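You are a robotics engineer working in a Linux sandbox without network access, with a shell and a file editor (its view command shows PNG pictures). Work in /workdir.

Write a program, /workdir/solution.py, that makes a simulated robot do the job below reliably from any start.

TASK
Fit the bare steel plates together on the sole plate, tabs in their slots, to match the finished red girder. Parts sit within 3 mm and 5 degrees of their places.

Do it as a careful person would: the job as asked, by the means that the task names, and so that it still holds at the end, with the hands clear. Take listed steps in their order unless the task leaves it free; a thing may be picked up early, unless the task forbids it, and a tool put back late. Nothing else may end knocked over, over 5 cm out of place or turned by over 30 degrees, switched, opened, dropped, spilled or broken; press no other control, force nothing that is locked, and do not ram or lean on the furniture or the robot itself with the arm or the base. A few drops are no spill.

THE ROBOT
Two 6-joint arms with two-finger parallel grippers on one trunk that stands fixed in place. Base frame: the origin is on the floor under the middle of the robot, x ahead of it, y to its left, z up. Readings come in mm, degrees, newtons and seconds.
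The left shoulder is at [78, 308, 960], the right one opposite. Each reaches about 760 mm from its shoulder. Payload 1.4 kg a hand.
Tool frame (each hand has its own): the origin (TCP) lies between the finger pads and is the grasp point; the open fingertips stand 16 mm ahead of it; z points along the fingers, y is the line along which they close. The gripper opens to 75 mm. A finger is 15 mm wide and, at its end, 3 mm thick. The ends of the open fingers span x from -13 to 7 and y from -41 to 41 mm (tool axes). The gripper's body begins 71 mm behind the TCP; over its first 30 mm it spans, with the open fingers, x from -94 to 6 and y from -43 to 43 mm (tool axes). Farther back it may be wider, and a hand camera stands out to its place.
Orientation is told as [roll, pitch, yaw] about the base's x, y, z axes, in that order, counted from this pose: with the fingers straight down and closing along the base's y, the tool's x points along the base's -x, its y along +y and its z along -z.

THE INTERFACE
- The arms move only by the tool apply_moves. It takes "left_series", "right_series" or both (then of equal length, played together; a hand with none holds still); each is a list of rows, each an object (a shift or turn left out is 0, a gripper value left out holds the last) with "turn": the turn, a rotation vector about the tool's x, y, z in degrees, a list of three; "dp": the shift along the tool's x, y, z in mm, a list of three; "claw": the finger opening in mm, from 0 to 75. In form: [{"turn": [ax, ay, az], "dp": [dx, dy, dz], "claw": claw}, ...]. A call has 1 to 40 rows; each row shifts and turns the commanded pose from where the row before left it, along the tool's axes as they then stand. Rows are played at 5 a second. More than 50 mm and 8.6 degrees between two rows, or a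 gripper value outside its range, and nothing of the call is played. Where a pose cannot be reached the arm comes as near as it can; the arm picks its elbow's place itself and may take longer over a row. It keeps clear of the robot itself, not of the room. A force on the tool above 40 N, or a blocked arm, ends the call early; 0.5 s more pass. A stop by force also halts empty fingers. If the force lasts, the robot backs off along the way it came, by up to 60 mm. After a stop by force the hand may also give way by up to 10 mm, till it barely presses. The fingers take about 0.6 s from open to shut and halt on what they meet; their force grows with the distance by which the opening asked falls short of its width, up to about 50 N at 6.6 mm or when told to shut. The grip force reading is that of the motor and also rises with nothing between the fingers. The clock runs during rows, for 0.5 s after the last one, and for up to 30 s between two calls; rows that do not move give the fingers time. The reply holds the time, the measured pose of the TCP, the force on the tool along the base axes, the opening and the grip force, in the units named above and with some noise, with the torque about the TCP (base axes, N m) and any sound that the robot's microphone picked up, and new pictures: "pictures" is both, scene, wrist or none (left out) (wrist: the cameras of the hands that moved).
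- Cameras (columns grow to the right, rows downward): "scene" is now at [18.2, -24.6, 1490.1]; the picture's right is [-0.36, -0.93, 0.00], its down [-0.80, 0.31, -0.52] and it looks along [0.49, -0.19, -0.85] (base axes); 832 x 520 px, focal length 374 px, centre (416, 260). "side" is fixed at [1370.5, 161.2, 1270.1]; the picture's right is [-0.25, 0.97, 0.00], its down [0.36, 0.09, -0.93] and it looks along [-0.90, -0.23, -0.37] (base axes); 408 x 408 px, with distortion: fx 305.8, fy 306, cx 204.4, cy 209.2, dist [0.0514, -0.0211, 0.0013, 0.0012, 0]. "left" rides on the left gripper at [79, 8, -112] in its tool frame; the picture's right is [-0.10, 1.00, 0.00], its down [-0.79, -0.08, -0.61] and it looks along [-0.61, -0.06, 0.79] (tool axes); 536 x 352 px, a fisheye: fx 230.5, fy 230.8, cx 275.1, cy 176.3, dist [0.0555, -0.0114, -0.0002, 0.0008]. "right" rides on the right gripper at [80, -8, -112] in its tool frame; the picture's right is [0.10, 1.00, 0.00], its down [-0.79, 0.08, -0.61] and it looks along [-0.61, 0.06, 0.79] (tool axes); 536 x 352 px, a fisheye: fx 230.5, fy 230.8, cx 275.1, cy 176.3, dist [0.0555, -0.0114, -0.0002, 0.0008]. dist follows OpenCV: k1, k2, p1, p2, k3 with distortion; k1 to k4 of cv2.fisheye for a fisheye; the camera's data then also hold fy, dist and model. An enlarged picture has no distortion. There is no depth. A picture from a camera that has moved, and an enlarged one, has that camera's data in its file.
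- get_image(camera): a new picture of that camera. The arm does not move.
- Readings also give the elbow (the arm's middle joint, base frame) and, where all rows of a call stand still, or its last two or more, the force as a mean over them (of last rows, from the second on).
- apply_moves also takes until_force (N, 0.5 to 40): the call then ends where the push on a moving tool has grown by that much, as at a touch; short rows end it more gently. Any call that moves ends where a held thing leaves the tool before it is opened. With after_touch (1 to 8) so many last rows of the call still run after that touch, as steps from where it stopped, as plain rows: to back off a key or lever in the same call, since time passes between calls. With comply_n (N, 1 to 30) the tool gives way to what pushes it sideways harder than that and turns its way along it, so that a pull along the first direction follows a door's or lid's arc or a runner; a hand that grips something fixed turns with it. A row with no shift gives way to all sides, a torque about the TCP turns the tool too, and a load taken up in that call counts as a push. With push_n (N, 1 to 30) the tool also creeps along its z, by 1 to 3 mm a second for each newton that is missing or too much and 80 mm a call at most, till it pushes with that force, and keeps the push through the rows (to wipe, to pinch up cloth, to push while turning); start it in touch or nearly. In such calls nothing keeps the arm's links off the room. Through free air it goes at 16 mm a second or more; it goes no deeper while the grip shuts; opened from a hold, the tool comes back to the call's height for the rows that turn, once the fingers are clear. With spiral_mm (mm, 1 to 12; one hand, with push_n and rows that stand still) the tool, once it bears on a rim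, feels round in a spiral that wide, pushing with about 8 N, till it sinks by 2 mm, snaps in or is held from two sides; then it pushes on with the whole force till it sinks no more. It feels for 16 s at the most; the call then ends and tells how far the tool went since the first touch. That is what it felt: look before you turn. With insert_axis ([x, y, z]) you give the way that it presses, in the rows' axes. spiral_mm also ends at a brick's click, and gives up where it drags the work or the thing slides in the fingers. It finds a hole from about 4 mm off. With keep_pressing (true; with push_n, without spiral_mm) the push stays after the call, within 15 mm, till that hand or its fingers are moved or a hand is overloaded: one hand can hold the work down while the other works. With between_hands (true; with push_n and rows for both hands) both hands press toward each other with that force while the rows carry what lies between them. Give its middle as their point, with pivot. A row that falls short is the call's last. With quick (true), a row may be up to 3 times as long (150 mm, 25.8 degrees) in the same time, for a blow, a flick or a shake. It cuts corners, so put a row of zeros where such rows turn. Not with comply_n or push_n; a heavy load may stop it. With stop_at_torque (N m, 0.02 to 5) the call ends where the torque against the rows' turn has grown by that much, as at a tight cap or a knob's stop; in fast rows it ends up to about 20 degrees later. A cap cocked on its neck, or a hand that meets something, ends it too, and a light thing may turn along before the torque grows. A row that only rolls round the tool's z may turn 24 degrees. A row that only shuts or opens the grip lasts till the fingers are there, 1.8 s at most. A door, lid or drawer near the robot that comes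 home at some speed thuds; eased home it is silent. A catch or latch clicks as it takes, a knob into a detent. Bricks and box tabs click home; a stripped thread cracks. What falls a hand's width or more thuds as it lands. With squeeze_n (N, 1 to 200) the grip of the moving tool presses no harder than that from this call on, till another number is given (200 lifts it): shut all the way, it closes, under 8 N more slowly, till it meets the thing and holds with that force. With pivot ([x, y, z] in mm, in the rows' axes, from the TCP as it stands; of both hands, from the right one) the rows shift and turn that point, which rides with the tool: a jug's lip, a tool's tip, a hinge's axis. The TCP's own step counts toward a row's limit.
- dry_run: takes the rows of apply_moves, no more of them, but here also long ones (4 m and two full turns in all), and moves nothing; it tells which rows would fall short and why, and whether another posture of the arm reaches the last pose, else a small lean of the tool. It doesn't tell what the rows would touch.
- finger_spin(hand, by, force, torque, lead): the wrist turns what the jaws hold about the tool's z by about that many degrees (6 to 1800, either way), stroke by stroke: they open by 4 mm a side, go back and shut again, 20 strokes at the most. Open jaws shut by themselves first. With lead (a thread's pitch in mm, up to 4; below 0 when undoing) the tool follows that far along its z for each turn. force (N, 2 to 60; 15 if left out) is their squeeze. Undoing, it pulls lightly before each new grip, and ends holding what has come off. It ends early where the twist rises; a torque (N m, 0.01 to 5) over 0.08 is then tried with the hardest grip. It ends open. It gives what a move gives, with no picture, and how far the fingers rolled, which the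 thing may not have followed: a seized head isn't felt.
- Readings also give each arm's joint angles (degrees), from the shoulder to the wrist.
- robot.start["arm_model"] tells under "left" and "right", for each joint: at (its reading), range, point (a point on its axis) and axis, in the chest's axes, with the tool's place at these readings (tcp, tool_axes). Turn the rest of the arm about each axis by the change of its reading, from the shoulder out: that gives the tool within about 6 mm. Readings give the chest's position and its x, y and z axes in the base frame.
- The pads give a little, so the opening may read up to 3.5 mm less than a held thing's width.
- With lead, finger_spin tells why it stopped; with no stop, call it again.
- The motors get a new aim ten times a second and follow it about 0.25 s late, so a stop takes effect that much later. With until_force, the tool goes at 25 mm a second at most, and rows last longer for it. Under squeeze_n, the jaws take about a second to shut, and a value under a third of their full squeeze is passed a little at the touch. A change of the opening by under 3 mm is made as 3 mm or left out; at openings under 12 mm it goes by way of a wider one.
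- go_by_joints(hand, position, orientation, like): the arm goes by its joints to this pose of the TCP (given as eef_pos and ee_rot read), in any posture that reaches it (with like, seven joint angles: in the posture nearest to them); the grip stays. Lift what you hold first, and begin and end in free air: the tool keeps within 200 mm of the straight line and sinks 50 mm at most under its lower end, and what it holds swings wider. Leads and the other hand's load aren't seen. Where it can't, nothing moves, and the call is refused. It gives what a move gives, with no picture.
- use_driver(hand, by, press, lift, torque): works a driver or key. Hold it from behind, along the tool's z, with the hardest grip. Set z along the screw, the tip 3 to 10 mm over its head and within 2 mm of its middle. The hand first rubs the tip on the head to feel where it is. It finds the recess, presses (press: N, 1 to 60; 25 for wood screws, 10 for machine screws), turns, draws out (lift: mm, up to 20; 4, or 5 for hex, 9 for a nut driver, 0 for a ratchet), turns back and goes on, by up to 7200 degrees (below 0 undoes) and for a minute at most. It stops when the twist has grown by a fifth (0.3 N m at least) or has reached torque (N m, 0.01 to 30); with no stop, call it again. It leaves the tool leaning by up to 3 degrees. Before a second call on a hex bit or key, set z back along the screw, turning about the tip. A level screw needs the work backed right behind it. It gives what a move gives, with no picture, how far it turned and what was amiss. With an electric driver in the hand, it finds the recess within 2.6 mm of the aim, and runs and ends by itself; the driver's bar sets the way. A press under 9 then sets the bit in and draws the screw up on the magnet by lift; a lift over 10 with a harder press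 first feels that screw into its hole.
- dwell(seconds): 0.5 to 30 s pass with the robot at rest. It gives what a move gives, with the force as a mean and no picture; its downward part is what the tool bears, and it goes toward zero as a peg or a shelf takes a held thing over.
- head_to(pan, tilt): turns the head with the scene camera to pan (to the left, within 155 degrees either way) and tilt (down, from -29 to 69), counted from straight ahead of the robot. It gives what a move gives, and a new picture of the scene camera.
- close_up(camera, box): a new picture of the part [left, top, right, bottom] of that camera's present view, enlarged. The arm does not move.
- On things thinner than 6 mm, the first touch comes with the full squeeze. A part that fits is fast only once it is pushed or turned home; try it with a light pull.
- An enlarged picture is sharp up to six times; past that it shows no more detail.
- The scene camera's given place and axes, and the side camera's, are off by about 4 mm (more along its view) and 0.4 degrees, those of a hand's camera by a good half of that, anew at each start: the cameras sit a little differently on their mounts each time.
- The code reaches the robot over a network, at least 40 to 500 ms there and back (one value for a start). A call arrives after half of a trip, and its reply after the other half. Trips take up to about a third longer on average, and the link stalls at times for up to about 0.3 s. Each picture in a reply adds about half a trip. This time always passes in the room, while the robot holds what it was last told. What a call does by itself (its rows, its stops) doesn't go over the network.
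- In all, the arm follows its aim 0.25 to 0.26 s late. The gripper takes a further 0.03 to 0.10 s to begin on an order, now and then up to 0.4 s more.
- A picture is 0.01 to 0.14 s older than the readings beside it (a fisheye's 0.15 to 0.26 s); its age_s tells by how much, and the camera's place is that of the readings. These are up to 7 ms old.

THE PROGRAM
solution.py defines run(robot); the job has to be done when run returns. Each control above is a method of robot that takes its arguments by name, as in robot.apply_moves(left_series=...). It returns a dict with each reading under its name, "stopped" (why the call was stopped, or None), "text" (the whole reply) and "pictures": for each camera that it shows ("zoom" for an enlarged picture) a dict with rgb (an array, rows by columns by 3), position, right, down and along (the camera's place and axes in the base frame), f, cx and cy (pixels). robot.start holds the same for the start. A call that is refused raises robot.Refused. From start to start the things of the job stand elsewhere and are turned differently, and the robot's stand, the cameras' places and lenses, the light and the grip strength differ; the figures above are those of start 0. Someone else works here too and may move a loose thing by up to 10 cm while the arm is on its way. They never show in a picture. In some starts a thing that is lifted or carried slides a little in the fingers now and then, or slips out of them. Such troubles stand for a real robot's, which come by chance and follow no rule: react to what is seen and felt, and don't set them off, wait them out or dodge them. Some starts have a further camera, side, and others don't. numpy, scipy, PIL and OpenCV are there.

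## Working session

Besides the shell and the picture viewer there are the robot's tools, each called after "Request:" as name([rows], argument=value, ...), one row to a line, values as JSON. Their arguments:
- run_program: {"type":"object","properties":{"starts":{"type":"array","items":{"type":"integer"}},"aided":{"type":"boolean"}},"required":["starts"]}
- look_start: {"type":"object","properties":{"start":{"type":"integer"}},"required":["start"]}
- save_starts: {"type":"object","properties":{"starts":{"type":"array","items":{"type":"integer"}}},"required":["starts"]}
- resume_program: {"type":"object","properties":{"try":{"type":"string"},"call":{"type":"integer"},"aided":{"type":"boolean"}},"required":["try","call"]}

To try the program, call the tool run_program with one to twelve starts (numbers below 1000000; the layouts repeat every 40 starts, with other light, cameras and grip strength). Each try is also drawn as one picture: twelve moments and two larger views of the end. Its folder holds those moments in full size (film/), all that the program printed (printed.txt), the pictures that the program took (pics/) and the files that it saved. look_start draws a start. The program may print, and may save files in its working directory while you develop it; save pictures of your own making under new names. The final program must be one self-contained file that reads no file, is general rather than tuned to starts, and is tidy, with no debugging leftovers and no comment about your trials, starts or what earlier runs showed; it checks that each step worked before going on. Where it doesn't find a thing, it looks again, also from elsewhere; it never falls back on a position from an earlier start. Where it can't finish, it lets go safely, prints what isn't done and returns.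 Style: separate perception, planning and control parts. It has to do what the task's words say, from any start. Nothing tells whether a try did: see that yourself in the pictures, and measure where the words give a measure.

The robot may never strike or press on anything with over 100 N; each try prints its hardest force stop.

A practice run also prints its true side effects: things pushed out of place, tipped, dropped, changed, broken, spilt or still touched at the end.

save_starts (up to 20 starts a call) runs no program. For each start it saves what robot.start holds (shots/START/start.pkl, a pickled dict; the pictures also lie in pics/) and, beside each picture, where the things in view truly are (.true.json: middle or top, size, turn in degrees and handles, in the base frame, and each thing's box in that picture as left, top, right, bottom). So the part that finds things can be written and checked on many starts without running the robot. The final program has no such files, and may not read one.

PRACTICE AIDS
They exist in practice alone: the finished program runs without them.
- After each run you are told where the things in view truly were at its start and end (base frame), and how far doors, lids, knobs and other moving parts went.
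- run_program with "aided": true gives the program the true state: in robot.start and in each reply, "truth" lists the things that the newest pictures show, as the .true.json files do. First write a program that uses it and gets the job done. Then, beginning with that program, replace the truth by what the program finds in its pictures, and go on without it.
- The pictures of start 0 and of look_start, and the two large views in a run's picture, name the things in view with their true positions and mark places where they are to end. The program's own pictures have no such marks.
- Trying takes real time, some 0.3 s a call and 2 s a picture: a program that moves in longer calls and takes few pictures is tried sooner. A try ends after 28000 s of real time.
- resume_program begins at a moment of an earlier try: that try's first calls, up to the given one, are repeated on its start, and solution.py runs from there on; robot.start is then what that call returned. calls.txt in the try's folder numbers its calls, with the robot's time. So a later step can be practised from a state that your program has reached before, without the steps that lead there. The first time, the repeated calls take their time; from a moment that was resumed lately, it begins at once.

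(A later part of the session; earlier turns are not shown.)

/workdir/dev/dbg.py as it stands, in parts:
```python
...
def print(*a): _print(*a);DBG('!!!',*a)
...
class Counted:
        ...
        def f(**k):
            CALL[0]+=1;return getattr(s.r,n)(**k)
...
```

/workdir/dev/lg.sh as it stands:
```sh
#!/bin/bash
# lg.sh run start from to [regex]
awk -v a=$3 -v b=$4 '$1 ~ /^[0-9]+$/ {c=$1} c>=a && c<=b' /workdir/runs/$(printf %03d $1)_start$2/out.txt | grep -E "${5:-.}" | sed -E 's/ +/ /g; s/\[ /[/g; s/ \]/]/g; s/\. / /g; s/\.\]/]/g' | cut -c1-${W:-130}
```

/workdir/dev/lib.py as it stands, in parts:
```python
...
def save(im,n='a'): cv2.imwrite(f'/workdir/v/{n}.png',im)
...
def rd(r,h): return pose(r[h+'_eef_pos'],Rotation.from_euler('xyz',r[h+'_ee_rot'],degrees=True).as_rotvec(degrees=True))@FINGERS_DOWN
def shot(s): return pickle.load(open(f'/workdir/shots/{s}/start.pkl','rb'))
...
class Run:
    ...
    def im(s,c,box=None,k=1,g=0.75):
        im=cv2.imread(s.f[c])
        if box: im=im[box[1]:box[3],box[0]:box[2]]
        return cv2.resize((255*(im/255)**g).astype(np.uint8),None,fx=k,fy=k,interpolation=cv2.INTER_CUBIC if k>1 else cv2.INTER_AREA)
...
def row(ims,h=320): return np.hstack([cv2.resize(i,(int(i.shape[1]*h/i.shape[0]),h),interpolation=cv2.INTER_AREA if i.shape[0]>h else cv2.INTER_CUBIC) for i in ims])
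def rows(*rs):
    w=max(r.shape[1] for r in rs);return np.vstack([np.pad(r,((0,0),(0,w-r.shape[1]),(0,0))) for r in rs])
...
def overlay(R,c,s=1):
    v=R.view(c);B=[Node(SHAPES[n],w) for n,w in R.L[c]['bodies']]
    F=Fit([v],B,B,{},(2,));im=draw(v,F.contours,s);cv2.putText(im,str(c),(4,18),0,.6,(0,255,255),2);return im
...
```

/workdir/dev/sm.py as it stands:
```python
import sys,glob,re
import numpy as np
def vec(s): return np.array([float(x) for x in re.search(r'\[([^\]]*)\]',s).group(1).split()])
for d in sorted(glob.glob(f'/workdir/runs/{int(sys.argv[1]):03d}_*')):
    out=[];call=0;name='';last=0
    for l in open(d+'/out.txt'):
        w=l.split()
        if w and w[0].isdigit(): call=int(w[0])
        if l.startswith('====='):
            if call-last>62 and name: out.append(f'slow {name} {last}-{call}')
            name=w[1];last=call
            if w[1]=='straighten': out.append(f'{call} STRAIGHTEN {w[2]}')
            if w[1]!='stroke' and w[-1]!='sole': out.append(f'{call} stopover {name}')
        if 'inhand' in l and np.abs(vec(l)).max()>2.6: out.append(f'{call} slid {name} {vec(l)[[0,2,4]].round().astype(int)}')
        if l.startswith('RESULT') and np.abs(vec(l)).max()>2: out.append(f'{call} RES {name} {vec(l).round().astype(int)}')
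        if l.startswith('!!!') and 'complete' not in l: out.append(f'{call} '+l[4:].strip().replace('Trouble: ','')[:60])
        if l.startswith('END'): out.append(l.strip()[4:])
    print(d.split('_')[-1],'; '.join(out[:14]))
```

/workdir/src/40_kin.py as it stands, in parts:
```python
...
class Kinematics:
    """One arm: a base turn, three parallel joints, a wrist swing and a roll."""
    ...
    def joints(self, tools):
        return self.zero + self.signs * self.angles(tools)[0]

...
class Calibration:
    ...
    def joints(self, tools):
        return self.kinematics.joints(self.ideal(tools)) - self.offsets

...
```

Request:
run_program(starts=[14,15,16,17,18,19,20,21,22,23,52,76])

```text
start 14: the program ran to its end; ended at 719 s after 429 calls; force stops 0; side effects: none; picture: runs/017_start14/film.png
truly, at the start (base frame, mm): sole plate middle [517.0, -25.0, 745.0], turned 139.0 degrees; slotted web middle [550.0, -290.0, 787.0], turned -90.0 degrees; stiffener middle [450.0, 350.0, 780.0], turned 0.0 degrees; stiffener middle [450.0, 300.0, 780.0], turned 0.0 degrees; stiffener middle [450.0, 200.0, 780.0], turned 0.0 degrees; girder end plate middle [450.0, 400.0, 793.0], turned 0.0 degrees; girder end plate middle [450.0, 250.0, 793.0], turned 0.0 degrees; flange plate middle [335.0, 20.0, 765.0], turned -90.0 degrees; purlin cleat middle [400.0, -265.0, 777.0], turned 0.0 degrees; purlin cleat middle [400.0, -315.0, 777.0], turned 0.0 degrees; slotted gusset middle [400.0, -215.0, 771.0], turned 0.0 degrees; slotted gusset middle [400.0, -365.0, 771.0], turned 0.0 degrees
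truly, at the end (base frame, mm): sole plate middle [456.0, -24.0, 745.0], turned 101.0 degrees; slotted web middle [456.0, -25.0, 780.0], turned -79.0 degrees; stiffener middle [444.0, 34.0, 782.0], turned 10.0 degrees; stiffener middle [467.0, -83.0, 782.0], turned 10.0 degrees; stiffener middle [456.0, -25.0, 782.0], turned 10.0 degrees; girder end plate middle [477.0, -136.0, 786.0], turned 11.0 degrees; girder end plate middle [434.0, 88.0, 786.0], turned 11.0 degrees; flange plate middle [456.0, -25.0, 817.0], turned -79.0 degrees; purlin cleat middle [440.0, 53.0, 843.0], turned 11.0 degrees; purlin cleat middle [471.0, -104.0, 843.0], turned 11.0 degrees; slotted gusset middle [444.0, 34.0, 843.0], turned 101.0 degrees; slotted gusset middle [467.0, -85.0, 843.0], turned -79.0 degrees
The girder is complete.

start 15: the program ran to its end; ended at 915 s after 451 calls; force stops 0; side effects: none; picture: runs/017_start15/film.png
truly, at the start (base frame, mm): sole plate middle [623.0, -18.0, 745.0], turned -136.0 degrees; slotted web middle [650.0, -340.0, 787.0], turned -90.0 degrees; stiffener middle [550.0, 300.0, 780.0], turned 0.0 degrees; stiffener middle [550.0, 250.0, 780.0], turned 0.0 degrees; stiffener middle [550.0, 150.0, 780.0], turned 0.0 degrees; girder end plate middle [550.0, 350.0, 793.0], turned 0.0 degrees; girder end plate middle [550.0, 200.0, 793.0], turned 0.0 degrees; flange plate middle [440.0, -33.0, 765.0], turned -93.0 degrees; purlin cleat middle [500.0, -315.0, 777.0], turned 0.0 degrees; purlin cleat middle [500.0, -365.0, 777.0], turned 0.0 degrees; slotted gusset middle [500.0, -265.0, 771.0], turned 0.0 degrees; slotted gusset middle [500.0, -415.0, 771.0], turned 0.0 degrees
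truly, at the end (base frame, mm): sole plate middle [539.0, -35.0, 745.0], turned -91.0 degrees; slotted web middle [539.0, -36.0, 780.0], turned -91.0 degrees; stiffener middle [540.0, 24.0, 782.0], turned -1.0 degrees; stiffener middle [538.0, -95.0, 782.0], turned 1.0 degrees; stiffener middle [539.0, -35.0, 782.0], turned -1.0 degrees; girder end plate middle [541.0, 79.0, 786.0], turned -1.0 degrees; girder end plate middle [537.0, -149.0, 786.0], turned -1.0 degrees; flange plate middle [539.0, -36.0, 817.0], turned -91.0 degrees; purlin cleat middle [537.0, -116.0, 843.0], turned -1.0 degrees; purlin cleat middle [540.0, 44.0, 843.0], turned -1.0 degrees; slotted gusset middle [537.0, -96.0, 843.0], turned -92.0 degrees; slotted gusset middle [539.0, 25.0, 843.0], turned 89.0 degrees
The girder is complete.

start 16: the program ran to its end; ended at 770 s after 464 calls; force stops 0; side effects: none; picture: runs/017_start16/film.png
truly, at the start (base frame, mm): sole plate middle [611.0, -42.0, 745.0], turned 89.0 degrees; slotted web middle [650.0, -340.0, 787.0], turned -90.0 degrees; stiffener middle [550.0, 300.0, 780.0], turned 0.0 degrees; stiffener middle [550.0, 250.0, 780.0], turned 0.0 degrees; stiffener middle [550.0, 150.0, 780.0], turned 0.0 degrees; girder end plate middle [550.0, 350.0, 793.0], turned 0.0 degrees; girder end plate middle [550.0, 200.0, 793.0], turned 0.0 degrees; flange plate middle [435.0, -27.0, 765.0], turned -87.0 degrees; purlin cleat middle [500.0, -315.0, 777.0], turned 0.0 degrees; purlin cleat middle [500.0, -365.0, 777.0], turned 0.0 degrees; slotted gusset middle [500.0, -265.0, 771.0], turned 0.0 degrees; slotted gusset middle [500.0, -415.0, 771.0], turned 0.0 degrees
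truly, at the end (base frame, mm): sole plate middle [554.0, -94.0, 745.0], turned 68.0 degrees; slotted web middle [554.0, -94.0, 780.0], turned -112.0 degrees; stiffener middle [553.0, -94.0, 782.0], turned -22.0 degrees; stiffener middle [531.0, -149.0, 782.0], turned -22.0 degrees; stiffener middle [576.0, -38.0, 782.0], turned -22.0 degrees; girder end plate middle [597.0, 12.0, 786.0], turned -22.0 degrees; girder end plate middle [512.0, -199.0, 786.0], turned -22.0 degrees; flange plate middle [554.0, -94.0, 817.0], turned -112.0 degrees; purlin cleat middle [524.0, -168.0, 843.0], turned -22.0 degrees; purlin cleat middle [583.0, -20.0, 843.0], turned -22.0 degrees; slotted gusset middle [531.0, -149.0, 843.0], turned -112.0 degrees; slotted gusset middle [575.0, -38.0, 843.0], turned 68.0 degrees
The girder is complete.

start 17: the program ran to its end; ended at 826 s after 524 calls; force stops 0; side effects: none; picture: runs/017_start17/film.png
truly, at the start (base frame, mm): sole plate middle [477.0, -79.0, 745.0], turned 126.0 degrees; slotted web middle [500.0, -390.0, 787.0], turned -90.0 degrees; stiffener middle [400.0, 250.0, 780.0], turned 0.0 degrees; stiffener middle [400.0, 200.0, 780.0], turned 0.0 degrees; stiffener middle [400.0, 100.0, 780.0], turned 0.0 degrees; girder end plate middle [400.0, 300.0, 793.0], turned 0.0 degrees; girder end plate middle [400.0, 150.0, 793.0], turned 0.0 degrees; flange plate middle [285.0, -80.0, 765.0], turned -90.0 degrees; purlin cleat middle [350.0, -365.0, 777.0], turned 0.0 degrees; purlin cleat middle [350.0, -415.0, 777.0], turned 0.0 degrees; slotted gusset middle [350.0, -315.0, 771.0], turned 0.0 degrees; slotted gusset middle [350.0, -465.0, 771.0], turned 0.0 degrees; finished girder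 middle [700.0, -100.0, 806.0], turned -102.0 degrees
truly, at the end (base frame, mm): sole plate middle [477.0, -79.0, 745.0], turned 126.0 degrees; slotted web middle [477.0, -79.0, 780.0], turned -54.0 degrees; stiffener middle [441.0, -31.0, 782.0], turned 36.0 degrees; stiffener middle [512.0, -128.0, 782.0], turned 37.0 degrees; stiffener middle [477.0, -79.0, 782.0], turned 36.0 degrees; girder end plate middle [409.0, 13.0, 786.0], turned 36.0 degrees; girder end plate middle [544.0, -171.0, 786.0], turned 36.0 degrees; flange plate middle [477.0, -79.0, 817.0], turned -53.0 degrees; purlin cleat middle [524.0, -143.0, 843.0], turned 37.0 degrees; purlin cleat middle [429.0, -15.0, 843.0], turned 36.0 degrees; slotted gusset middle [441.0, -30.0, 843.0], turned 127.0 degrees; slotted gusset middle [512.0, -127.0, 843.0], turned -54.0 degrees
Trouble: the gusset does not go into its slots.
The girder is complete.

start 18: the program ran to its end; ended at 949 s after 455 calls; force stops 0; side effects: none; picture: runs/017_start18/film.png
truly, at the start (base frame, mm): sole plate middle [605.0, -167.0, 745.0], turned 102.0 degrees; slotted web middle [650.0, -440.0, 787.0], turned -90.0 degrees; stiffener middle [550.0, 200.0, 780.0], turned 0.0 degrees; stiffener middle [550.0, 150.0, 780.0], turned 0.0 degrees; stiffener middle [550.0, 50.0, 780.0], turned 0.0 degrees; girder end plate middle [550.0, 250.0, 793.0], turned 0.0 degrees; girder end plate middle [550.0, 100.0, 793.0], turned 0.0 degrees; flange plate middle [435.0, -130.0, 765.0], turned -90.0 degrees; purlin cleat middle [500.0, -415.0, 777.0], turned 0.0 degrees; purlin cleat middle [500.0, -465.0, 777.0], turned 0.0 degrees; slotted gusset middle [500.0, -365.0, 771.0], turned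 0.0 degrees; slotted gusset middle [500.0, -515.0, 771.0], turned 0.0 degrees
truly, at the end (base frame, mm): sole plate middle [561.0, -147.0, 745.0], turned 77.0 degrees; slotted web middle [561.0, -147.0, 780.0], turned -103.0 degrees; stiffener middle [574.0, -89.0, 782.0], turned -13.0 degrees; stiffener middle [547.0, -206.0, 782.0], turned -13.0 degrees; stiffener middle [560.0, -147.0, 782.0], turned -13.0 degrees; girder end plate middle [587.0, -36.0, 786.0], turned -13.0 degrees; girder end plate middle [535.0, -258.0, 786.0], turned -13.0 degrees; flange plate middle [561.0, -147.0, 817.0], turned -103.0 degrees; purlin cleat middle [542.0, -225.0, 843.0], turned -13.0 degrees; purlin cleat middle [578.0, -69.0, 843.0], turned -13.0 degrees; slotted gusset middle [546.0, -206.0, 843.0], turned -103.0 degrees; slotted gusset middle [573.0, -88.0, 843.0], turned 77.0 degrees
The girder is complete.

start 19: the program ran to its end; ended at 755 s after 434 calls; force stops 0; side effects: none; picture: runs/017_start19/film.png
truly, at the start (base frame, mm): sole plate middle [602.0, 4.0, 745.0], turned -78.0 degrees; slotted web middle [650.0, -290.0, 787.0], turned -90.0 degrees; stiffener middle [550.0, 350.0, 780.0], turned 0.0 degrees; stiffener middle [550.0, 300.0, 780.0], turned 0.0 degrees; stiffener middle [550.0, 200.0, 780.0], turned 0.0 degrees; girder end plate middle [550.0, 400.0, 793.0], turned 0.0 degrees; girder end plate middle [550.0, 250.0, 793.0], turned 0.0 degrees; flange plate middle [430.0, 27.0, 765.0], turned -90.0 degrees; purlin cleat middle [500.0, -265.0, 777.0], turned 0.0 degrees; purlin cleat middle [500.0, -315.0, 777.0], turned 0.0 degrees; slotted gusset middle [501.0, -215.0, 771.0], turned 0.0 degrees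; slotted gusset middle [501.0, -365.0, 771.0], turned 0.0 degrees
truly, at the end (base frame, mm): sole plate middle [548.0, -48.0, 745.0], turned -104.0 degrees; slotted web middle [548.0, -49.0, 780.0], turned -104.0 degrees; stiffener middle [562.0, 9.0, 782.0], turned -14.0 degrees; stiffener middle [548.0, -49.0, 782.0], turned -14.0 degrees; stiffener middle [533.0, -107.0, 782.0], turned -15.0 degrees; girder end plate middle [576.0, 63.0, 786.0], turned -14.0 degrees; girder end plate middle [521.0, -159.0, 786.0], turned -14.0 degrees; flange plate middle [548.0, -49.0, 817.0], turned -104.0 degrees; purlin cleat middle [528.0, -126.0, 843.0], turned -14.0 degrees; purlin cleat middle [567.0, 28.0, 843.0], turned -14.0 degrees; slotted gusset middle [532.0, -107.0, 843.0], turned -104.0 degrees; slotted gusset middle [562.0, 9.0, 843.0], turned 76.0 degrees
The girder is complete.

start 20: the program ran to its end; ended at 763 s after 456 calls; force stops 0; side effects: none; picture: runs/017_start20/film.png
truly, at the start (base frame, mm): sole plate middle [596.0, -11.0, 745.0], turned 114.0 degrees; slotted web middle [650.0, -290.0, 787.0], turned -90.0 degrees; stiffener middle [550.0, 350.0, 780.0], turned 0.0 degrees; stiffener middle [550.0, 300.0, 780.0], turned 0.0 degrees; stiffener middle [550.0, 200.0, 780.0], turned 0.0 degrees; girder end plate middle [550.0, 400.0, 793.0], turned 0.0 degrees; girder end plate middle [550.0, 250.0, 793.0], turned 0.0 degrees; flange plate middle [435.0, 20.0, 765.0], turned -90.0 degrees; purlin cleat middle [500.0, -265.0, 777.0], turned 0.0 degrees; purlin cleat middle [500.0, -315.0, 777.0], turned 0.0 degrees; slotted gusset middle [500.0, -215.0, 771.0], turned 0.0 degrees; slotted gusset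 middle [500.0, -365.0, 771.0], turned 0.0 degrees
truly, at the end (base frame, mm): sole plate middle [545.0, -26.0, 745.0], turned 85.0 degrees; slotted web middle [544.0, -27.0, 780.0], turned -95.0 degrees; stiffener middle [549.0, 33.0, 782.0], turned -5.0 degrees; stiffener middle [539.0, -86.0, 782.0], turned -5.0 degrees; stiffener middle [544.0, -27.0, 782.0], turned -5.0 degrees; girder end plate middle [554.0, 87.0, 786.0], turned -5.0 degrees; girder end plate middle [535.0, -140.0, 786.0], turned -5.0 degrees; flange plate middle [544.0, -27.0, 817.0], turned -95.0 degrees; purlin cleat middle [537.0, -107.0, 843.0], turned -5.0 degrees; purlin cleat middle [551.0, 52.0, 843.0], turned -5.0 degrees; slotted gusset middle [548.0, 33.0, 843.0], turned 85.0 degrees; slotted gusset middle [539.0, -88.0, 843.0], turned -95.0 degrees
Trouble: stopped in row 14 (right hand): the held thing left the tool; the commanded pose is now the measured one.
The girder is complete.

start 21: the program ran to its end; ended at 745 s after 452 calls; force stops 0; side effects: none; picture: runs/017_start21/film.png
truly, at the start (base frame, mm): sole plate middle [648.0, -79.0, 745.0], turned 102.0 degrees; slotted web middle [650.0, -390.0, 787.0], turned -90.0 degrees; stiffener middle [550.0, 250.0, 780.0], turned 0.0 degrees; stiffener middle [550.0, 200.0, 780.0], turned 0.0 degrees; stiffener middle [550.0, 100.0, 780.0], turned 0.0 degrees; girder end plate middle [550.0, 300.0, 793.0], turned 0.0 degrees; girder end plate middle [550.0, 150.0, 793.0], turned 0.0 degrees; flange plate middle [435.0, -80.0, 765.0], turned -90.0 degrees; purlin cleat middle [500.0, -365.0, 777.0], turned 0.0 degrees; purlin cleat middle [500.0, -415.0, 777.0], turned 0.0 degrees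; slotted gusset middle [500.0, -315.0, 771.0], turned 0.0 degrees; slotted gusset middle [500.0, -465.0, 771.0], turned 0.0 degrees
truly, at the end (base frame, mm): sole plate middle [590.0, -133.0, 745.0], turned 73.0 degrees; slotted web middle [589.0, -134.0, 780.0], turned -107.0 degrees; stiffener middle [589.0, -133.0, 782.0], turned -17.0 degrees; stiffener middle [607.0, -77.0, 782.0], turned -17.0 degrees; stiffener middle [571.0, -191.0, 782.0], turned -17.0 degrees; girder end plate middle [624.0, -25.0, 786.0], turned -17.0 degrees; girder end plate middle [555.0, -242.0, 786.0], turned -17.0 degrees; flange plate middle [589.0, -134.0, 817.0], turned -107.0 degrees; purlin cleat middle [564.0, -210.0, 843.0], turned -18.0 degrees; purlin cleat middle [613.0, -58.0, 843.0], turned -17.0 degrees; slotted gusset middle [570.0, -192.0, 843.0], turned -108.0 degrees; slotted gusset middle [606.0, -76.0, 843.0], turned 70.0 degrees
The girder is complete.

start 22: the program ran to its end; ended at 804 s after 424 calls; force stops 0; side effects: none; picture: runs/017_start22/film.png
truly, at the start (base frame, mm): sole plate middle [498.0, 3.0, 745.0], turned -65.0 degrees; slotted web middle [550.0, -290.0, 787.0], turned -90.0 degrees; stiffener middle [450.0, 350.0, 780.0], turned 0.0 degrees; stiffener middle [450.0, 300.0, 780.0], turned 0.0 degrees; stiffener middle [450.0, 200.0, 780.0], turned 0.0 degrees; girder end plate middle [450.0, 400.0, 793.0], turned 0.0 degrees; girder end plate middle [450.0, 250.0, 793.0], turned 0.0 degrees; flange plate middle [345.0, 23.0, 765.0], turned -90.0 degrees; purlin cleat middle [400.0, -265.0, 777.0], turned 0.0 degrees; purlin cleat middle [400.0, -315.0, 777.0], turned 0.0 degrees; slotted gusset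 middle [400.0, -215.0, 771.0], turned 0.0 degrees; slotted gusset middle [400.0, -365.0, 771.0], turned 0.0 degrees
truly, at the end (base frame, mm): sole plate middle [473.0, 5.0, 745.0], turned -79.0 degrees; slotted web middle [473.0, 5.0, 780.0], turned -79.0 degrees; stiffener middle [462.0, 64.0, 782.0], turned 11.0 degrees; stiffener middle [484.0, -54.0, 782.0], turned 10.0 degrees; stiffener middle [473.0, 5.0, 782.0], turned 10.0 degrees; girder end plate middle [453.0, 118.0, 786.0], turned 11.0 degrees; girder end plate middle [494.0, -106.0, 786.0], turned 11.0 degrees; flange plate middle [473.0, 5.0, 817.0], turned -79.0 degrees; purlin cleat middle [488.0, -74.0, 843.0], turned 11.0 degrees; purlin cleat middle [458.0, 84.0, 843.0], turned 11.0 degrees; slotted gusset middle [461.0, 64.0, 843.0], turned 100.0 degrees; slotted gusset middle [484.0, -55.0, 843.0], turned -80.0 degrees
Trouble: stopped in row 4 (right hand): the held thing left the tool; the commanded pose is now the measured one.
The girder is complete.

start 23: the program ran to its end; ended at 406 s after 169 calls; force stops 0; side effects: none; picture: runs/017_start23/film.png
truly, at the start (base frame, mm): sole plate middle [568.0, -207.0, 745.0], turned 173.0 degrees; slotted web middle [600.0, -440.0, 787.0], turned -90.0 degrees; stiffener middle [500.0, 200.0, 780.0], turned 0.0 degrees; stiffener middle [500.0, 150.0, 780.0], turned 0.0 degrees; stiffener middle [500.0, 50.0, 780.0], turned 0.0 degrees; girder end plate middle [500.0, 250.0, 793.0], turned 0.0 degrees; girder end plate middle [500.0, 100.0, 793.0], turned 0.0 degrees; flange plate middle [385.0, -130.0, 765.0], turned -90.0 degrees; purlin cleat middle [450.0, -415.0, 777.0], turned 0.0 degrees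; purlin cleat middle [450.0, -465.0, 777.0], turned 0.0 degrees; slotted gusset middle [450.0, -365.0, 771.0], turned 0.0 degrees; slotted gusset middle [450.0, -515.0, 771.0], turned 0.0 degrees
truly, at the end (base frame, mm): sole plate middle [512.0, -180.0, 745.0], turned 98.0 degrees; slotted web middle [512.0, -180.0, 780.0], turned -82.0 degrees; stiffener middle [500.0, 200.0, 780.0], turned 0.0 degrees; stiffener middle [500.0, 150.0, 780.0], turned 0.0 degrees; stiffener middle [422.0, 50.0, 778.0], turned 0.0 degrees; girder end plate middle [500.0, 250.0, 793.0], turned 0.0 degrees; girder end plate middle [500.0, 100.0, 793.0], turned 0.0 degrees; flange plate middle [385.0, -130.0, 765.0], turned -90.0 degrees; purlin cleat middle [450.0, -415.0, 777.0], turned 0.0 degrees; purlin cleat middle [450.0, -465.0, 777.0], turned 0.0 degrees; slotted gusset middle [450.0, -365.0, 771.0], turned 0.0 degrees; slotted gusset middle [450.0, -515.0, 771.0], turned 0.0 degrees
Trouble: stopped in row 6 (right hand): the held thing left the tool; the commanded pose is now the measured one.
Trouble: the stiffener is not where it was.
Trouble: the stiffener is not where it was.
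Trouble: the stiffener is not where it was.
Trouble: the stiffener is not where it was.
Stopping: a step failed too often.
Not properly fitted: stiffener, stiffener, stiffener, flange plate, end plate, end plate, cleat, gusset, cleat, gusset.

start 52: the program ran to its end; ended at 1229 s after 688 calls; force stops 0; side effects: none; picture: runs/017_start52/film.png
truly, at the start (base frame, mm): sole plate middle [564.0, -148.0, 745.0], turned -52.0 degrees; slotted web middle [600.0, -440.0, 787.0], turned -90.0 degrees; stiffener middle [500.0, 200.0, 780.0], turned 0.0 degrees; stiffener middle [500.0, 150.0, 780.0], turned 0.0 degrees; stiffener middle [500.0, 50.0, 780.0], turned 0.0 degrees; girder end plate middle [500.0, 250.0, 793.0], turned 0.0 degrees; girder end plate middle [500.0, 100.0, 793.0], turned 0.0 degrees; flange plate middle [384.0, -136.0, 765.0], turned -94.0 degrees; purlin cleat middle [450.0, -415.0, 777.0], turned 0.0 degrees; purlin cleat middle [450.0, -465.0, 777.0], turned 0.0 degrees; slotted gusset middle [450.0, -365.0, 771.0], turned 0.0 degrees; slotted gusset middle [450.0, -515.0, 771.0], turned 0.0 degrees
truly, at the end (base frame, mm): sole plate middle [515.0, -130.0, 745.0], turned -77.0 degrees; slotted web middle [515.0, -130.0, 780.0], turned -77.0 degrees; stiffener middle [502.0, -71.0, 782.0], turned 13.0 degrees; stiffener middle [529.0, -188.0, 782.0], turned 13.0 degrees; stiffener middle [515.0, -130.0, 782.0], turned 13.0 degrees; girder end plate middle [490.0, -19.0, 786.0], turned 13.0 degrees; girder end plate middle [541.0, -241.0, 786.0], turned 13.0 degrees; flange plate middle [515.0, -129.0, 817.0], turned -77.0 degrees; purlin cleat middle [533.0, -208.0, 843.0], turned 13.0 degrees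; purlin cleat middle [497.0, -52.0, 843.0], turned 13.0 degrees; slotted gusset middle [501.0, -71.0, 843.0], turned 103.0 degrees; slotted gusset middle [528.0, -189.0, 843.0], turned -77.0 degrees
Trouble: stopped in row 8 (left hand): the held thing left the tool; the commanded pose is now the measured one.
Trouble: stopped in row 9 (right hand): the held thing left the tool; the commanded pose is now the measured one.
Trouble: the gusset does not go into its slots.
Trouble: the gusset does not go into its slots.
The girder is complete.

start 76: the program ran to its end; ended at 661 s after 403 calls; force stops 0; side effects: none; picture: runs/017_start76/film.png
truly, at the start (base frame, mm): sole plate middle [434.0, -100.0, 745.0], turned -77.0 degrees; slotted web middle [500.0, -390.0, 787.0], turned -90.0 degrees; stiffener middle [400.0, 250.0, 780.0], turned 0.0 degrees; stiffener middle [400.0, 200.0, 780.0], turned 0.0 degrees; stiffener middle [400.0, 100.0, 780.0], turned 0.0 degrees; girder end plate middle [400.0, 300.0, 793.0], turned 0.0 degrees; girder end plate middle [400.0, 150.0, 793.0], turned 0.0 degrees; flange plate middle [285.0, -80.0, 765.0], turned -90.0 degrees; purlin cleat middle [350.0, -365.0, 777.0], turned 0.0 degrees; purlin cleat middle [350.0, -415.0, 777.0], turned 0.0 degrees; slotted gusset middle [350.0, -315.0, 771.0], turned 0.0 degrees; slotted gusset middle [350.0, -465.0, 771.0], turned 0.0 degrees
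truly, at the end (base frame, mm): sole plate middle [434.0, -100.0, 745.0], turned -77.0 degrees; slotted web middle [434.0, -99.0, 780.0], turned -77.0 degrees; stiffener middle [421.0, -41.0, 782.0], turned 13.0 degrees; stiffener middle [434.0, -100.0, 782.0], turned 13.0 degrees; stiffener middle [447.0, -158.0, 782.0], turned 13.0 degrees; girder end plate middle [408.0, 11.0, 786.0], turned 13.0 degrees; girder end plate middle [460.0, -210.0, 786.0], turned 13.0 degrees; flange plate middle [434.0, -100.0, 817.0], turned -77.0 degrees; purlin cleat middle [451.0, -178.0, 843.0], turned 13.0 degrees; purlin cleat middle [416.0, -22.0, 843.0], turned 13.0 degrees; slotted gusset middle [420.0, -41.0, 843.0], turned 103.0 degrees; slotted gusset middle [447.0, -158.0, 843.0], turned -77.0 degrees
The girder is complete.
```

```bash
cd /workdir; cp -r src src_017; cd dev; python3 sm.py 17
```

```text
start14 real 1515 cpu 173 MB 271
start15 real 1646 cpu 193 MB 276
start16 391 stopover gusset; real 1594 cpu 187 MB 270
start17 301 slid gusset [-4  1  1]; 400 the gusset does not go into its slots.; slow gusset 273-409; real 1784 cpu 193 MB 269
start18 389 stopover gusset; 412 RES gusset [ 4 -4  0  0  0  0]; real 1707 cpu 206 MB 271
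start19 370 stopover gusset; real 1523 cpu 181 MB 271
start20 64 stopped in row 14 (right hand): the held thing left the tool; 433 slid gusset [ 1 -1 -3]; real 1529 cpu 176 MB 271
start21 413 RES gusset [ 1  2  0  0  1 -5]; 419 STRAIGHTEN gusset; real 1511 cpu 196 MB 271
start22 90 slid stiffener [-4 -3  4]; 251 slid end [-4 -2  4]; 286 slid cleat [-4 -2  5]; 310 stopped in row 4 (right hand): the held thing left the tool;; 401 slid gusset [  1 -15   0]; real 1560 cpu 192 MB 271
start23 105 stopped in row 6 (right hand): the held thing left the tool;; 124 the stiffener is not where it was.; 138 the stiffener is not where it was.; 152 the stiffener is not where it was.; 166 the stiffener is not where it was.; 166 Stopping: a step failed too often.; 169 Not properly fitted: stiffener, stiffener, stiffener, flange; real 781 cpu 113 MB 292
start52 167 stopped in row 8 (left hand): the held thing left the tool; ; 269 slid end [-3 -2  2]; 352 stopped in row 9 (right hand): the held thing left the tool;; 535 the gusset does not go into its slots.; slow gusset 428-542; 619 slid gusset [ 1 -4  1]; 633 the gusset does not go into its slots.; slow gusset 542-640; real 2276 cpu 245 MB 271
start76 105 slid stiffener [-4 -2  4]; 216 slid end [-4 -4  4]; real 1399 cpu 169 MB 271
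```

```bash
cd /workdir/dev; for a in "20 60 65" "22 306 311" "23 101 106" "52 163 168" "52 348 353"; do echo "-- $a"; W=170 bash lg.sh 17 $a '^[0-9]+ [lr] |grasp dev' | sed 's/ err \[[^]]*\]//; s/the held.*one//' ; done; for s in 20 22 23 52; do grep -hE "confirm" ../runs/017_start$s/out.txt | awk '{gsub(/[][]/," "); n=NF; m=0; for(i=n-6;i<n;i++) if ($i>1.5||$i<-1.5) m=1; if (m||$n<0.5) print}' | tr -s ' '; done
```

```text
-- 20 60 65
60 r [650.9 -321.7 822 0.7 -31.4 -0.1] F [-0.1, 0.3, 1.3] w 56.3 
61 r [651.2 -321.8 821.6 0.8 -31.4 -0.1] F [-0.4, 0.3, 0.8] w 56.3 
62 r [651.1 -321.3 821.5 0.7 -31.4 -0.2] F [-1.9, 0.3, 1.2] w 52.8 
 grasp dev [-0.9 4.5 -1.5 0.7 0.7 -0.3]
64 r [673.1 -319 883.6 1.5 -38 -0.6] F [3.2, 0.4, 0.7] w 0.0 stopped in row 14 (right hand): the held thing left the tool; the commanded
65 r [672.9 -319.9 883.3 1.4 -37.9 -0.7] F [1.9, -0.5, -0.5] w 0.0 
-- 22 306 311
307 r [394.2 -216.6 786.6 0.1 -40.1 0.7] F [-0.9, 0.2, 0.9] w 5.3 
 grasp dev [0.1 0.2 0.9 0.4 0.2 -0.3]
309 r [394.1 -215.4 815.1 0.3 -40.3 0.6] F [-0.2, 0.0, -0.9] w 5.3 
310 r [396.6 -215.5 834 0.3 -41.1 0.5] F [-1.2, -1.0, -1.6] w 0.0 stopped in row 4 (right hand): the held thing left the tool; the 
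311 r [396.4 -214.7 833.9 0.3 -41.1 0.6] F [0.0, -0.4, 0.7] w 0.0 
-- 23 101 106
101 r [472.6 53.1 799.1 0.2 -29.8 -0.2] F [0.2, -1.9, 0.8] w 27.9 
102 r [472.8 53.8 799.3 0.4 -30 -0.3] F [-0.5, -1.3, 0.9] w 5.8 
 grasp dev [-0.6 0.2 1 0.3 -0.1 0.1]
104 r [474.2 53.3 826.3 0.2 -29.8 -0.1] F [0.2, 0.3, -2.9] w 5.4 
105 r [472.5 53.4 909.8 2.6 -32.4 -1.4] F [-0.1, -0.8, -0.9] w 0.0 stopped in row 6 (right hand): the held thing left the tool; the 
106 r [473.3 52.7 909.4 2.6 -32.4 -1.5] F [-0.1, -0.2, 0.3] w 0.0 
-- 52 163 168
163 l [470.3 200.5 797.8 0.2 -39.9 -0.1] F [0.8, -0.1, -0.7] w 27.9 
164 l [471.2 196.3 799.1 -0 -40.1 0.2] F [-1.9, -0.5, 0.2] w 27.9 
165 l [471.2 196.5 799.1 0.2 -40.2 0.3] F [0.4, 1.0, 0.7] w 5.6 
 grasp dev [-0.9 -0.1 -1.1 -0.4 0.2 -0.1]
167 l [481.9 192.8 834.9 -1 -43.6 0.9] F [0.4, -0.2, -1.9] w 0.0 stopped in row 8 (left hand): the held thing left the tool; the commanded p
168 l [481.7 192.6 834.4 -0.9 -43.6 0.8] F [0.6, -0.4, -1.0] w 0.0 
-- 52 348 353
349 r [444.4 -368.1 783.6 -0.1 -29.6 -0.4] F [0.1, 0.7, 1.5] w 5.3 
 grasp dev [0.2 0.2 0.4 0.7 0.1 0.3]
351 r [443.7 -367.3 812.2 -0 -29.5 -0.4] F [-0.4, 0.0, -2.2] w 5.3 
352 r [456.8 -346.4 893.7 -0.7 -28.7 10.8] F [-2.0, 0.0, -1.6] w 0.0 stopped in row 9 (right hand): the held thing left the tool; the
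353 r [456.9 -346.5 894.2 -0.7 -28.7 10.8] F [-0.3, -0.4, 0.7] w 0.0 
 confirm sole plate 2.9 2. -0. 0. 0. 0.6 0.89
 confirm sole plate 2.4 -1. -0. 0. 0. 0.2 0.87
 confirm gusset -11.6 0.6 -0.1 -0.6 0.6 -0.6 0.74
 confirm sole plate -4.7 -1.7 -0. 0. 0. -0.3 0.84
 confirm stiffener -5.4 -1.7 0. 1.3 -0.1 -6.8 0.46
 confirm stiffener 0.7 2.7 -0. -0.7 0.7 1.1 0.15
 confirm stiffener -12.2 -0.9 -0. 0.3 -0.1 0.1 0.57
 confirm stiffener -8. -0.1 -0. 1.1 0.1 -4.8 0.58
 confirm stiffener -6.2 1.4 -0. 0. 0.5 0.2 0.61
 confirm stiffener -3.9 0.9 0. -0.4 0.3 -0.1 0.62
 confirm sole plate 3.6 1.6 -0. 0. -0. 0.4 0.86
 confirm stiffener -2.2 1.9 -0.1 0.2 0. -0.1 0.74
 confirm gusset -3.8 0.7 -0.1 -0.8 0.6 -0.8 0.82
```

```bash
cd /workdir/dev; cat > x4.py <<'E'
from lib import *
R=Run(17,23);print([(c,R.f[c].split('_')[-1]) for c in R.f if 100<c<126])
E
python3 x4.py; sed -n 100,108p ../runs/017_start23/calls.txt; W=120 bash lg.sh 17 23 108 125 'confirm|seen|===|refit' | cut -c1-90
```

```text
[(103, 'right.png'), (111, 'scene.png'), (112, 'zoom.png'), (113, 'zoom.png'), (114, 'zoom.png'), (115, 'zoom.png'), (116, 'zoom.png'), (117, 'scene.png'), (118, 'zoom.png'), (119, 'zoom.png'), (120, 'right.png'), (121, 'zoom.png'), (124, 'right.png')]
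100 242.8 s get_image
101 244.3 s apply_moves
102 245.5 s apply_moves
103 245.6 s get_image
104 248.5 s apply_moves
105 250.5 s apply_moves
106 251.5 s apply_moves
107 252.6 s apply_moves
108 253.8 s apply_moves
 confirm sole plate [-0.4 -0.4 -0 -0 -0 0] 0.76
 confirm stiffener [-5.4 -1.7 0 1.3 -0.1 -6.8] 0.46
 confirm end plate [0 0.4 -0.2 0.1 -0.1 -0] 0.73
 confirm stiffener [-0.3 0.3 -0.1 -0 0 -0] 0.75
 confirm stiffener [-0.3 0.4 -0.1 0 0.1 -0] 0.77
 confirm end plate [-0.2 0.4 -0.2 -0 -0 -0] 0.74
 confirm gusset [-0.3 -0.3 -0.1 0.1 0.7 -0.3] 0.79
 confirm cleat [-0.4 -0.1 -0.2 0.2 0.3 -0.1] 0.74
 confirm cleat [-0.3 -0.1 -0.2 0.1 0.2 -0] 0.75
 confirm gusset [-0.5 -0.1 -0.1 0.1 0.7 -0.2] 0.84
 confirm flange plate [-0 0.1 -0.7 0.6 0.1 -0.1] 0.89
 confirm stiffener [0.7 2.7 -0 -0.7 0.7 1.1] 0.15
 confirm stiffener [-12.2 -0.9 -0 0.3 -0.1 0.1] 0.57
 refit web [0 0 0 0 0 0] 0.76 0.76 0.76
===== stiffener right [-31 0 53.3 0 -30 0] 6.0 sole
 seen 0.22 32
```

```bash
cd /workdir/dev; cat > x4.py <<'E'
from lib import *
R=Run(17,23);save(row([R.im(113),R.im(124)],450))
E
python3 x4.py
```

```text
(no output)
```

View /workdir/v/a.png

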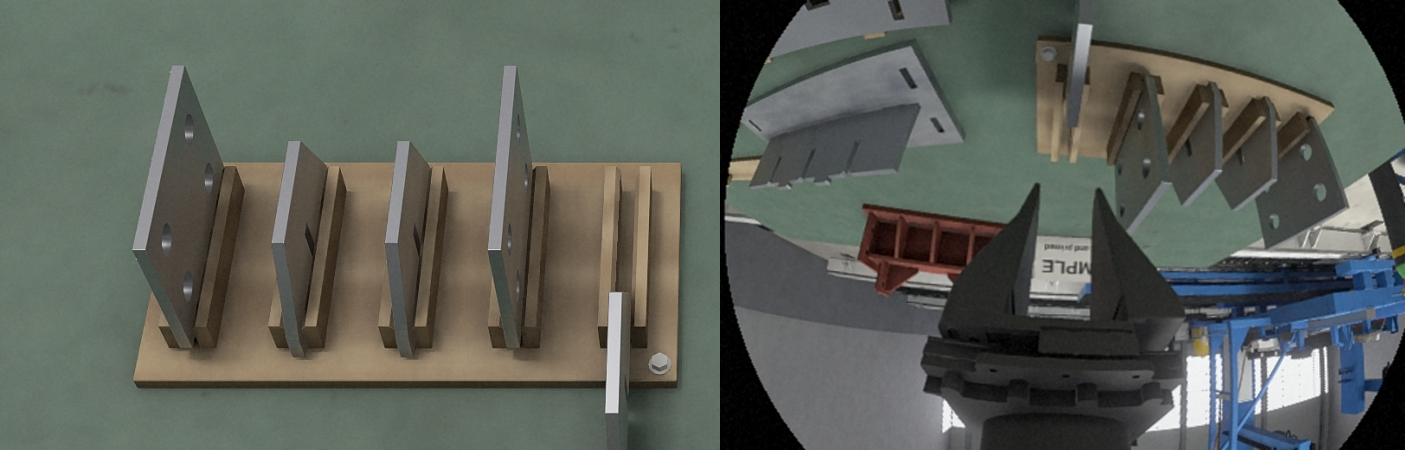

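```bash
cd /workdir/dev; W=110 bash lg.sh 17 17 270 325 '====|miss|inhand' ; echo; W=110 bash lg.sh 17 17 400 440 '====|miss|inhand|sits cleat'; echo;  W=110 bash lg.sh 17 52 428 475 '====|miss|inhand'
```

```text
===== gusset right [-9 0 37.9 0 -30 0] 6.0 sole
 miss [0.1 17.3 79.6 0.1 12.2 -0.1]
 inhand [-1.9 -0.3 0.7 0.1 1.9 0.3] [[0.67, 0.62, 0.68]]
 miss [0.6 0.1 42.8 -0 3.8 -0]
 miss [-0.2 -1.1 27.8 -0.4 0.1 0.1]
 miss [-1 -0.1 11.3 -0.1 0.3 0.1]
 miss [-1 -0 1.2 -0.5 0.5 -0.2]
 inhand [-4.4 0.3 0.6 0.3 1.1 0.4] [[0.59, 0.39], [0.42, 0.41], [0.42, 0.31], [0.49, 0.57, 0.42]]
 miss [-4.6 0.4 1.9 -0 1.2 -0.1]
 miss [-4.5 1.2 2.1 0.1 0.9 -0.2]
 miss [-4.5 2 2.4 0.4 1.1 -0.3]
 miss [2.7 1.1 59.2 -0.1 5.9 0.1]
 inhand [1.8 -0.3 -0.3 0.4 1.4 -0.6] [[0.53, 0.36, 0.52], [0.37, 0.29, 0.69], [0.43, 0.36, 0.49], [0.46, 0.39,
 miss [-0.1 0.4 39.8 0.2 3.7 0.1]
 miss [-1.1 -0.3 27.7 -0 0.1 0.2]
 miss [-1.2 -0.4 11 0.2 0.2 0.1]
 miss [-2.8 -0.6 2.8 -0.2 0.3 -0.4]
 miss [-2.8 -0.3 2.7 -0.2 0.3 -0.1]

 sits cleat [79.9 0.3 74.2] 0.7 -89.6
===== gusset right [-7.9 1 35.2 -1.4 -34.2 0.4] 6.0 sole
 miss [2.4 17.3 79.8 0.4 5.7 -0.1]
 inhand [-0.2 -0 0.2 -0.7 0 -0.1] [[0.55, 0.68, 0.62]]
 miss [-0.7 0.6 43.2 -0.4 7.6 -0.2]
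 miss [-1 0.5 25.3 0 0.1 -0.1]
 miss [-2.7 0.7 11.1 -0.1 0.5 0]
 miss [-2.4 0.3 2.6 -0.4 0.5 -0.2]
 miss [-2.6 0.5 2.6 -0.4 0.7 -0.1]
 miss [-2.7 0.7 2.7 -0.3 0.5 -0.1]
 miss [-2.8 0.5 2.5 -0.3 0.7 -0.2]
 miss [1.1 0.4 64.5 -0.2 12 -0.2]
 inhand [0.4 -0.1 -0.2 -0.1 -0.2 -0.2] [[0.62, 0.62, 0.53]]

===== gusset right [-9 0 37.9 0 -30 0] 6.0 sole
 miss [0.6 -19.3 82.1 0.2 0.9 0.4]
 inhand [-0.3 -1.1 0.9 1.3 -0.2 0.4] [[0.68, 0.62, 0.58]]
 miss [-0.3 -8.4 44.9 -1.3 7.1 0.1]
 miss [0.4 -7.1 31.9 -1 0.2 0.3]
 miss [0.5 -6.9 31.5 -0.2 -0.9 0.7]
 miss [1.6 0.9 57.8 0.4 12.1 -0.5]
 inhand [-0.1 -0.4 -0.3 -0.1 -0 -0.3] [[0.68, 0.68, 0.58]]
 miss [0.6 -7.9 45.8 -1.4 7.2 0.2]
 miss [0.3 -4.2 31.6 -0.8 0.3 -0.2]
```

```bash
cd /workdir/dev; W=120 bash lg.sh 17 52 440 458 'miss|^[0-9]+ [lr] ' | sed 's/ F \[.*//'; cat > x4.py <<'E'
from lib import *
R=Run(17,52)
K=Kinematics(shot(12),'right')
print(K.limits.T)
for c in range(440,458):
    e=R.L.get(c)
    if e and e['tag']=='move': print(c,e['aim'].round(1),(K.joints(rd(e['reply'],'right'))-e['aim']).round(1),e['trim'].round(1))
R=Run(17,17);print([c for c in R.f if 280<c<303])
save(rows(row([overlay(R,c,2) for c in (299,300,301)],450),row([overlay(R,c,2) for c in R.f if 284<c<289],450)))
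E
python3 x4.py
```

```text
440 r [445.9 -515.5 812 -0.9 -28.9 -1.8] err [0.4 1 -1.7 0.4 -0.1 0.1]
441 r [508.7 -187.1 938.2 0.7 -29.4 -77.4] err [-1.3 0.3 -0.2 -0 0.4 0.3]
 miss [0.6 -19.3 82.1 0.2 0.9 0.4]
445 r [540.2 -189 918.8 1 -18 -78.1] err [8.8 0.3 -0.1 1.9 -0.3 -0.9]
447 r [536.3 -190.5 917.9 0.3 -17.4 -77.5] err [5.2 -1 -1 1.2 0.2 -0.3]
449 r [542.8 -186.8 921.8 2.1 -17.4 -78.2] err [11.2 4.4 3.3 2.9 0.3 -0.6]
451 r [540.8 -186.4 916.3 1.2 -17.5 -77.9] err [9.3 4.8 -2.5 2.1 0.1 -0.3]
453 r [524.1 -189.1 902.2 -2 -22.5 -76.9] err [-6.7 -0.8 2.7 -1.1 -0.1 0.5]
 miss [-0.3 -8.4 44.9 -1.3 7.1 0.1]
455 r [523 -184.8 888 -2.1 -29.5 -76.5] err [-6.7 -1.3 6 -1.2 0.1 0.9]
 miss [0.4 -7.1 31.9 -1 0.2 0.3]
457 r [523.7 -185.2 886.8 -0.9 -30.4 -76.8] err [-5.9 -1.8 17.9 -0.1 -0.8 0.6]
 miss [0.5 -6.9 31.5 -0.2 -0.9 0.7]
[[-148.    -88.     21.72  -88.      2.   -118.  ]
 [ 173.    118.    175.     88.    178.    118.  ]]
440 [-34.1  28.5 108.4  13.4  73.5 -27.5] [-0.   0.3  0.  -0.2 -0.5 -0.2] [-0.2 -0.1 -0.1  0.1 -0.6 -0.1]
441 [ 19.   44.   51.6  84.  116.2  98.8] [-0.  -0.7  1.2 -0.8 -0.4 -0.4] [0. 0. 0. 0. 0. 0.]
445 [ 13.6  50.7  43.2  84.1 104.6  93. ] [-0.   0.3 -0.3 -1.7  0.4  0.3] [ 0.1  0.6 -1.   0.6  0.4  0.4]
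447 [ 13.5  51.   42.7  84.5 104.7  92.9] [-0.3 -0.3  0.9 -1.8 -0.1 -0.3] [ 0.1  0.2 -0.4  1.5 -0.1  0. ]
449 [ 13.5  51.   42.5  84.8 104.7  93. ] [ 0.2 -0.  -0.5 -2.3 -0.1  0.1] [ 0.3  0.4 -1.1  1.5  0.1  0.3]
451 [ 13.6  51.2  42.4  84.8 104.7  93. ] [ 0.3  0.4  0.  -2.4  0.   0.1] [ 0.2  0.2 -0.3  1.5  0.1  0.3]
453 [ 15.7  50.9  47.8  80.7 109.4  95.5] [ 0.1 -0.9  1.   0.9  0.  -0.1] [ 0.  -0.3 -0.   1.5  0.1  0.2]
455 [ 18.8  52.4  50.1  79.1 116.4  99.6] [ 0.  -1.   0.6  1.3 -0.2 -0.4] [ 0.  -0.3 -0.   1.5  0.1  0.2]
457 [ 18.7  52.4  53.2  76.1 116.4  99.5] [ 0.3 -2.2  0.   2.2  0.8 -0.3] [ 0.  -0.3 -0.   1.5  0.1  0.2]
[282, 285, 286, 287, 289, 291, 293, 295, 297, 299, 300, 301]
```

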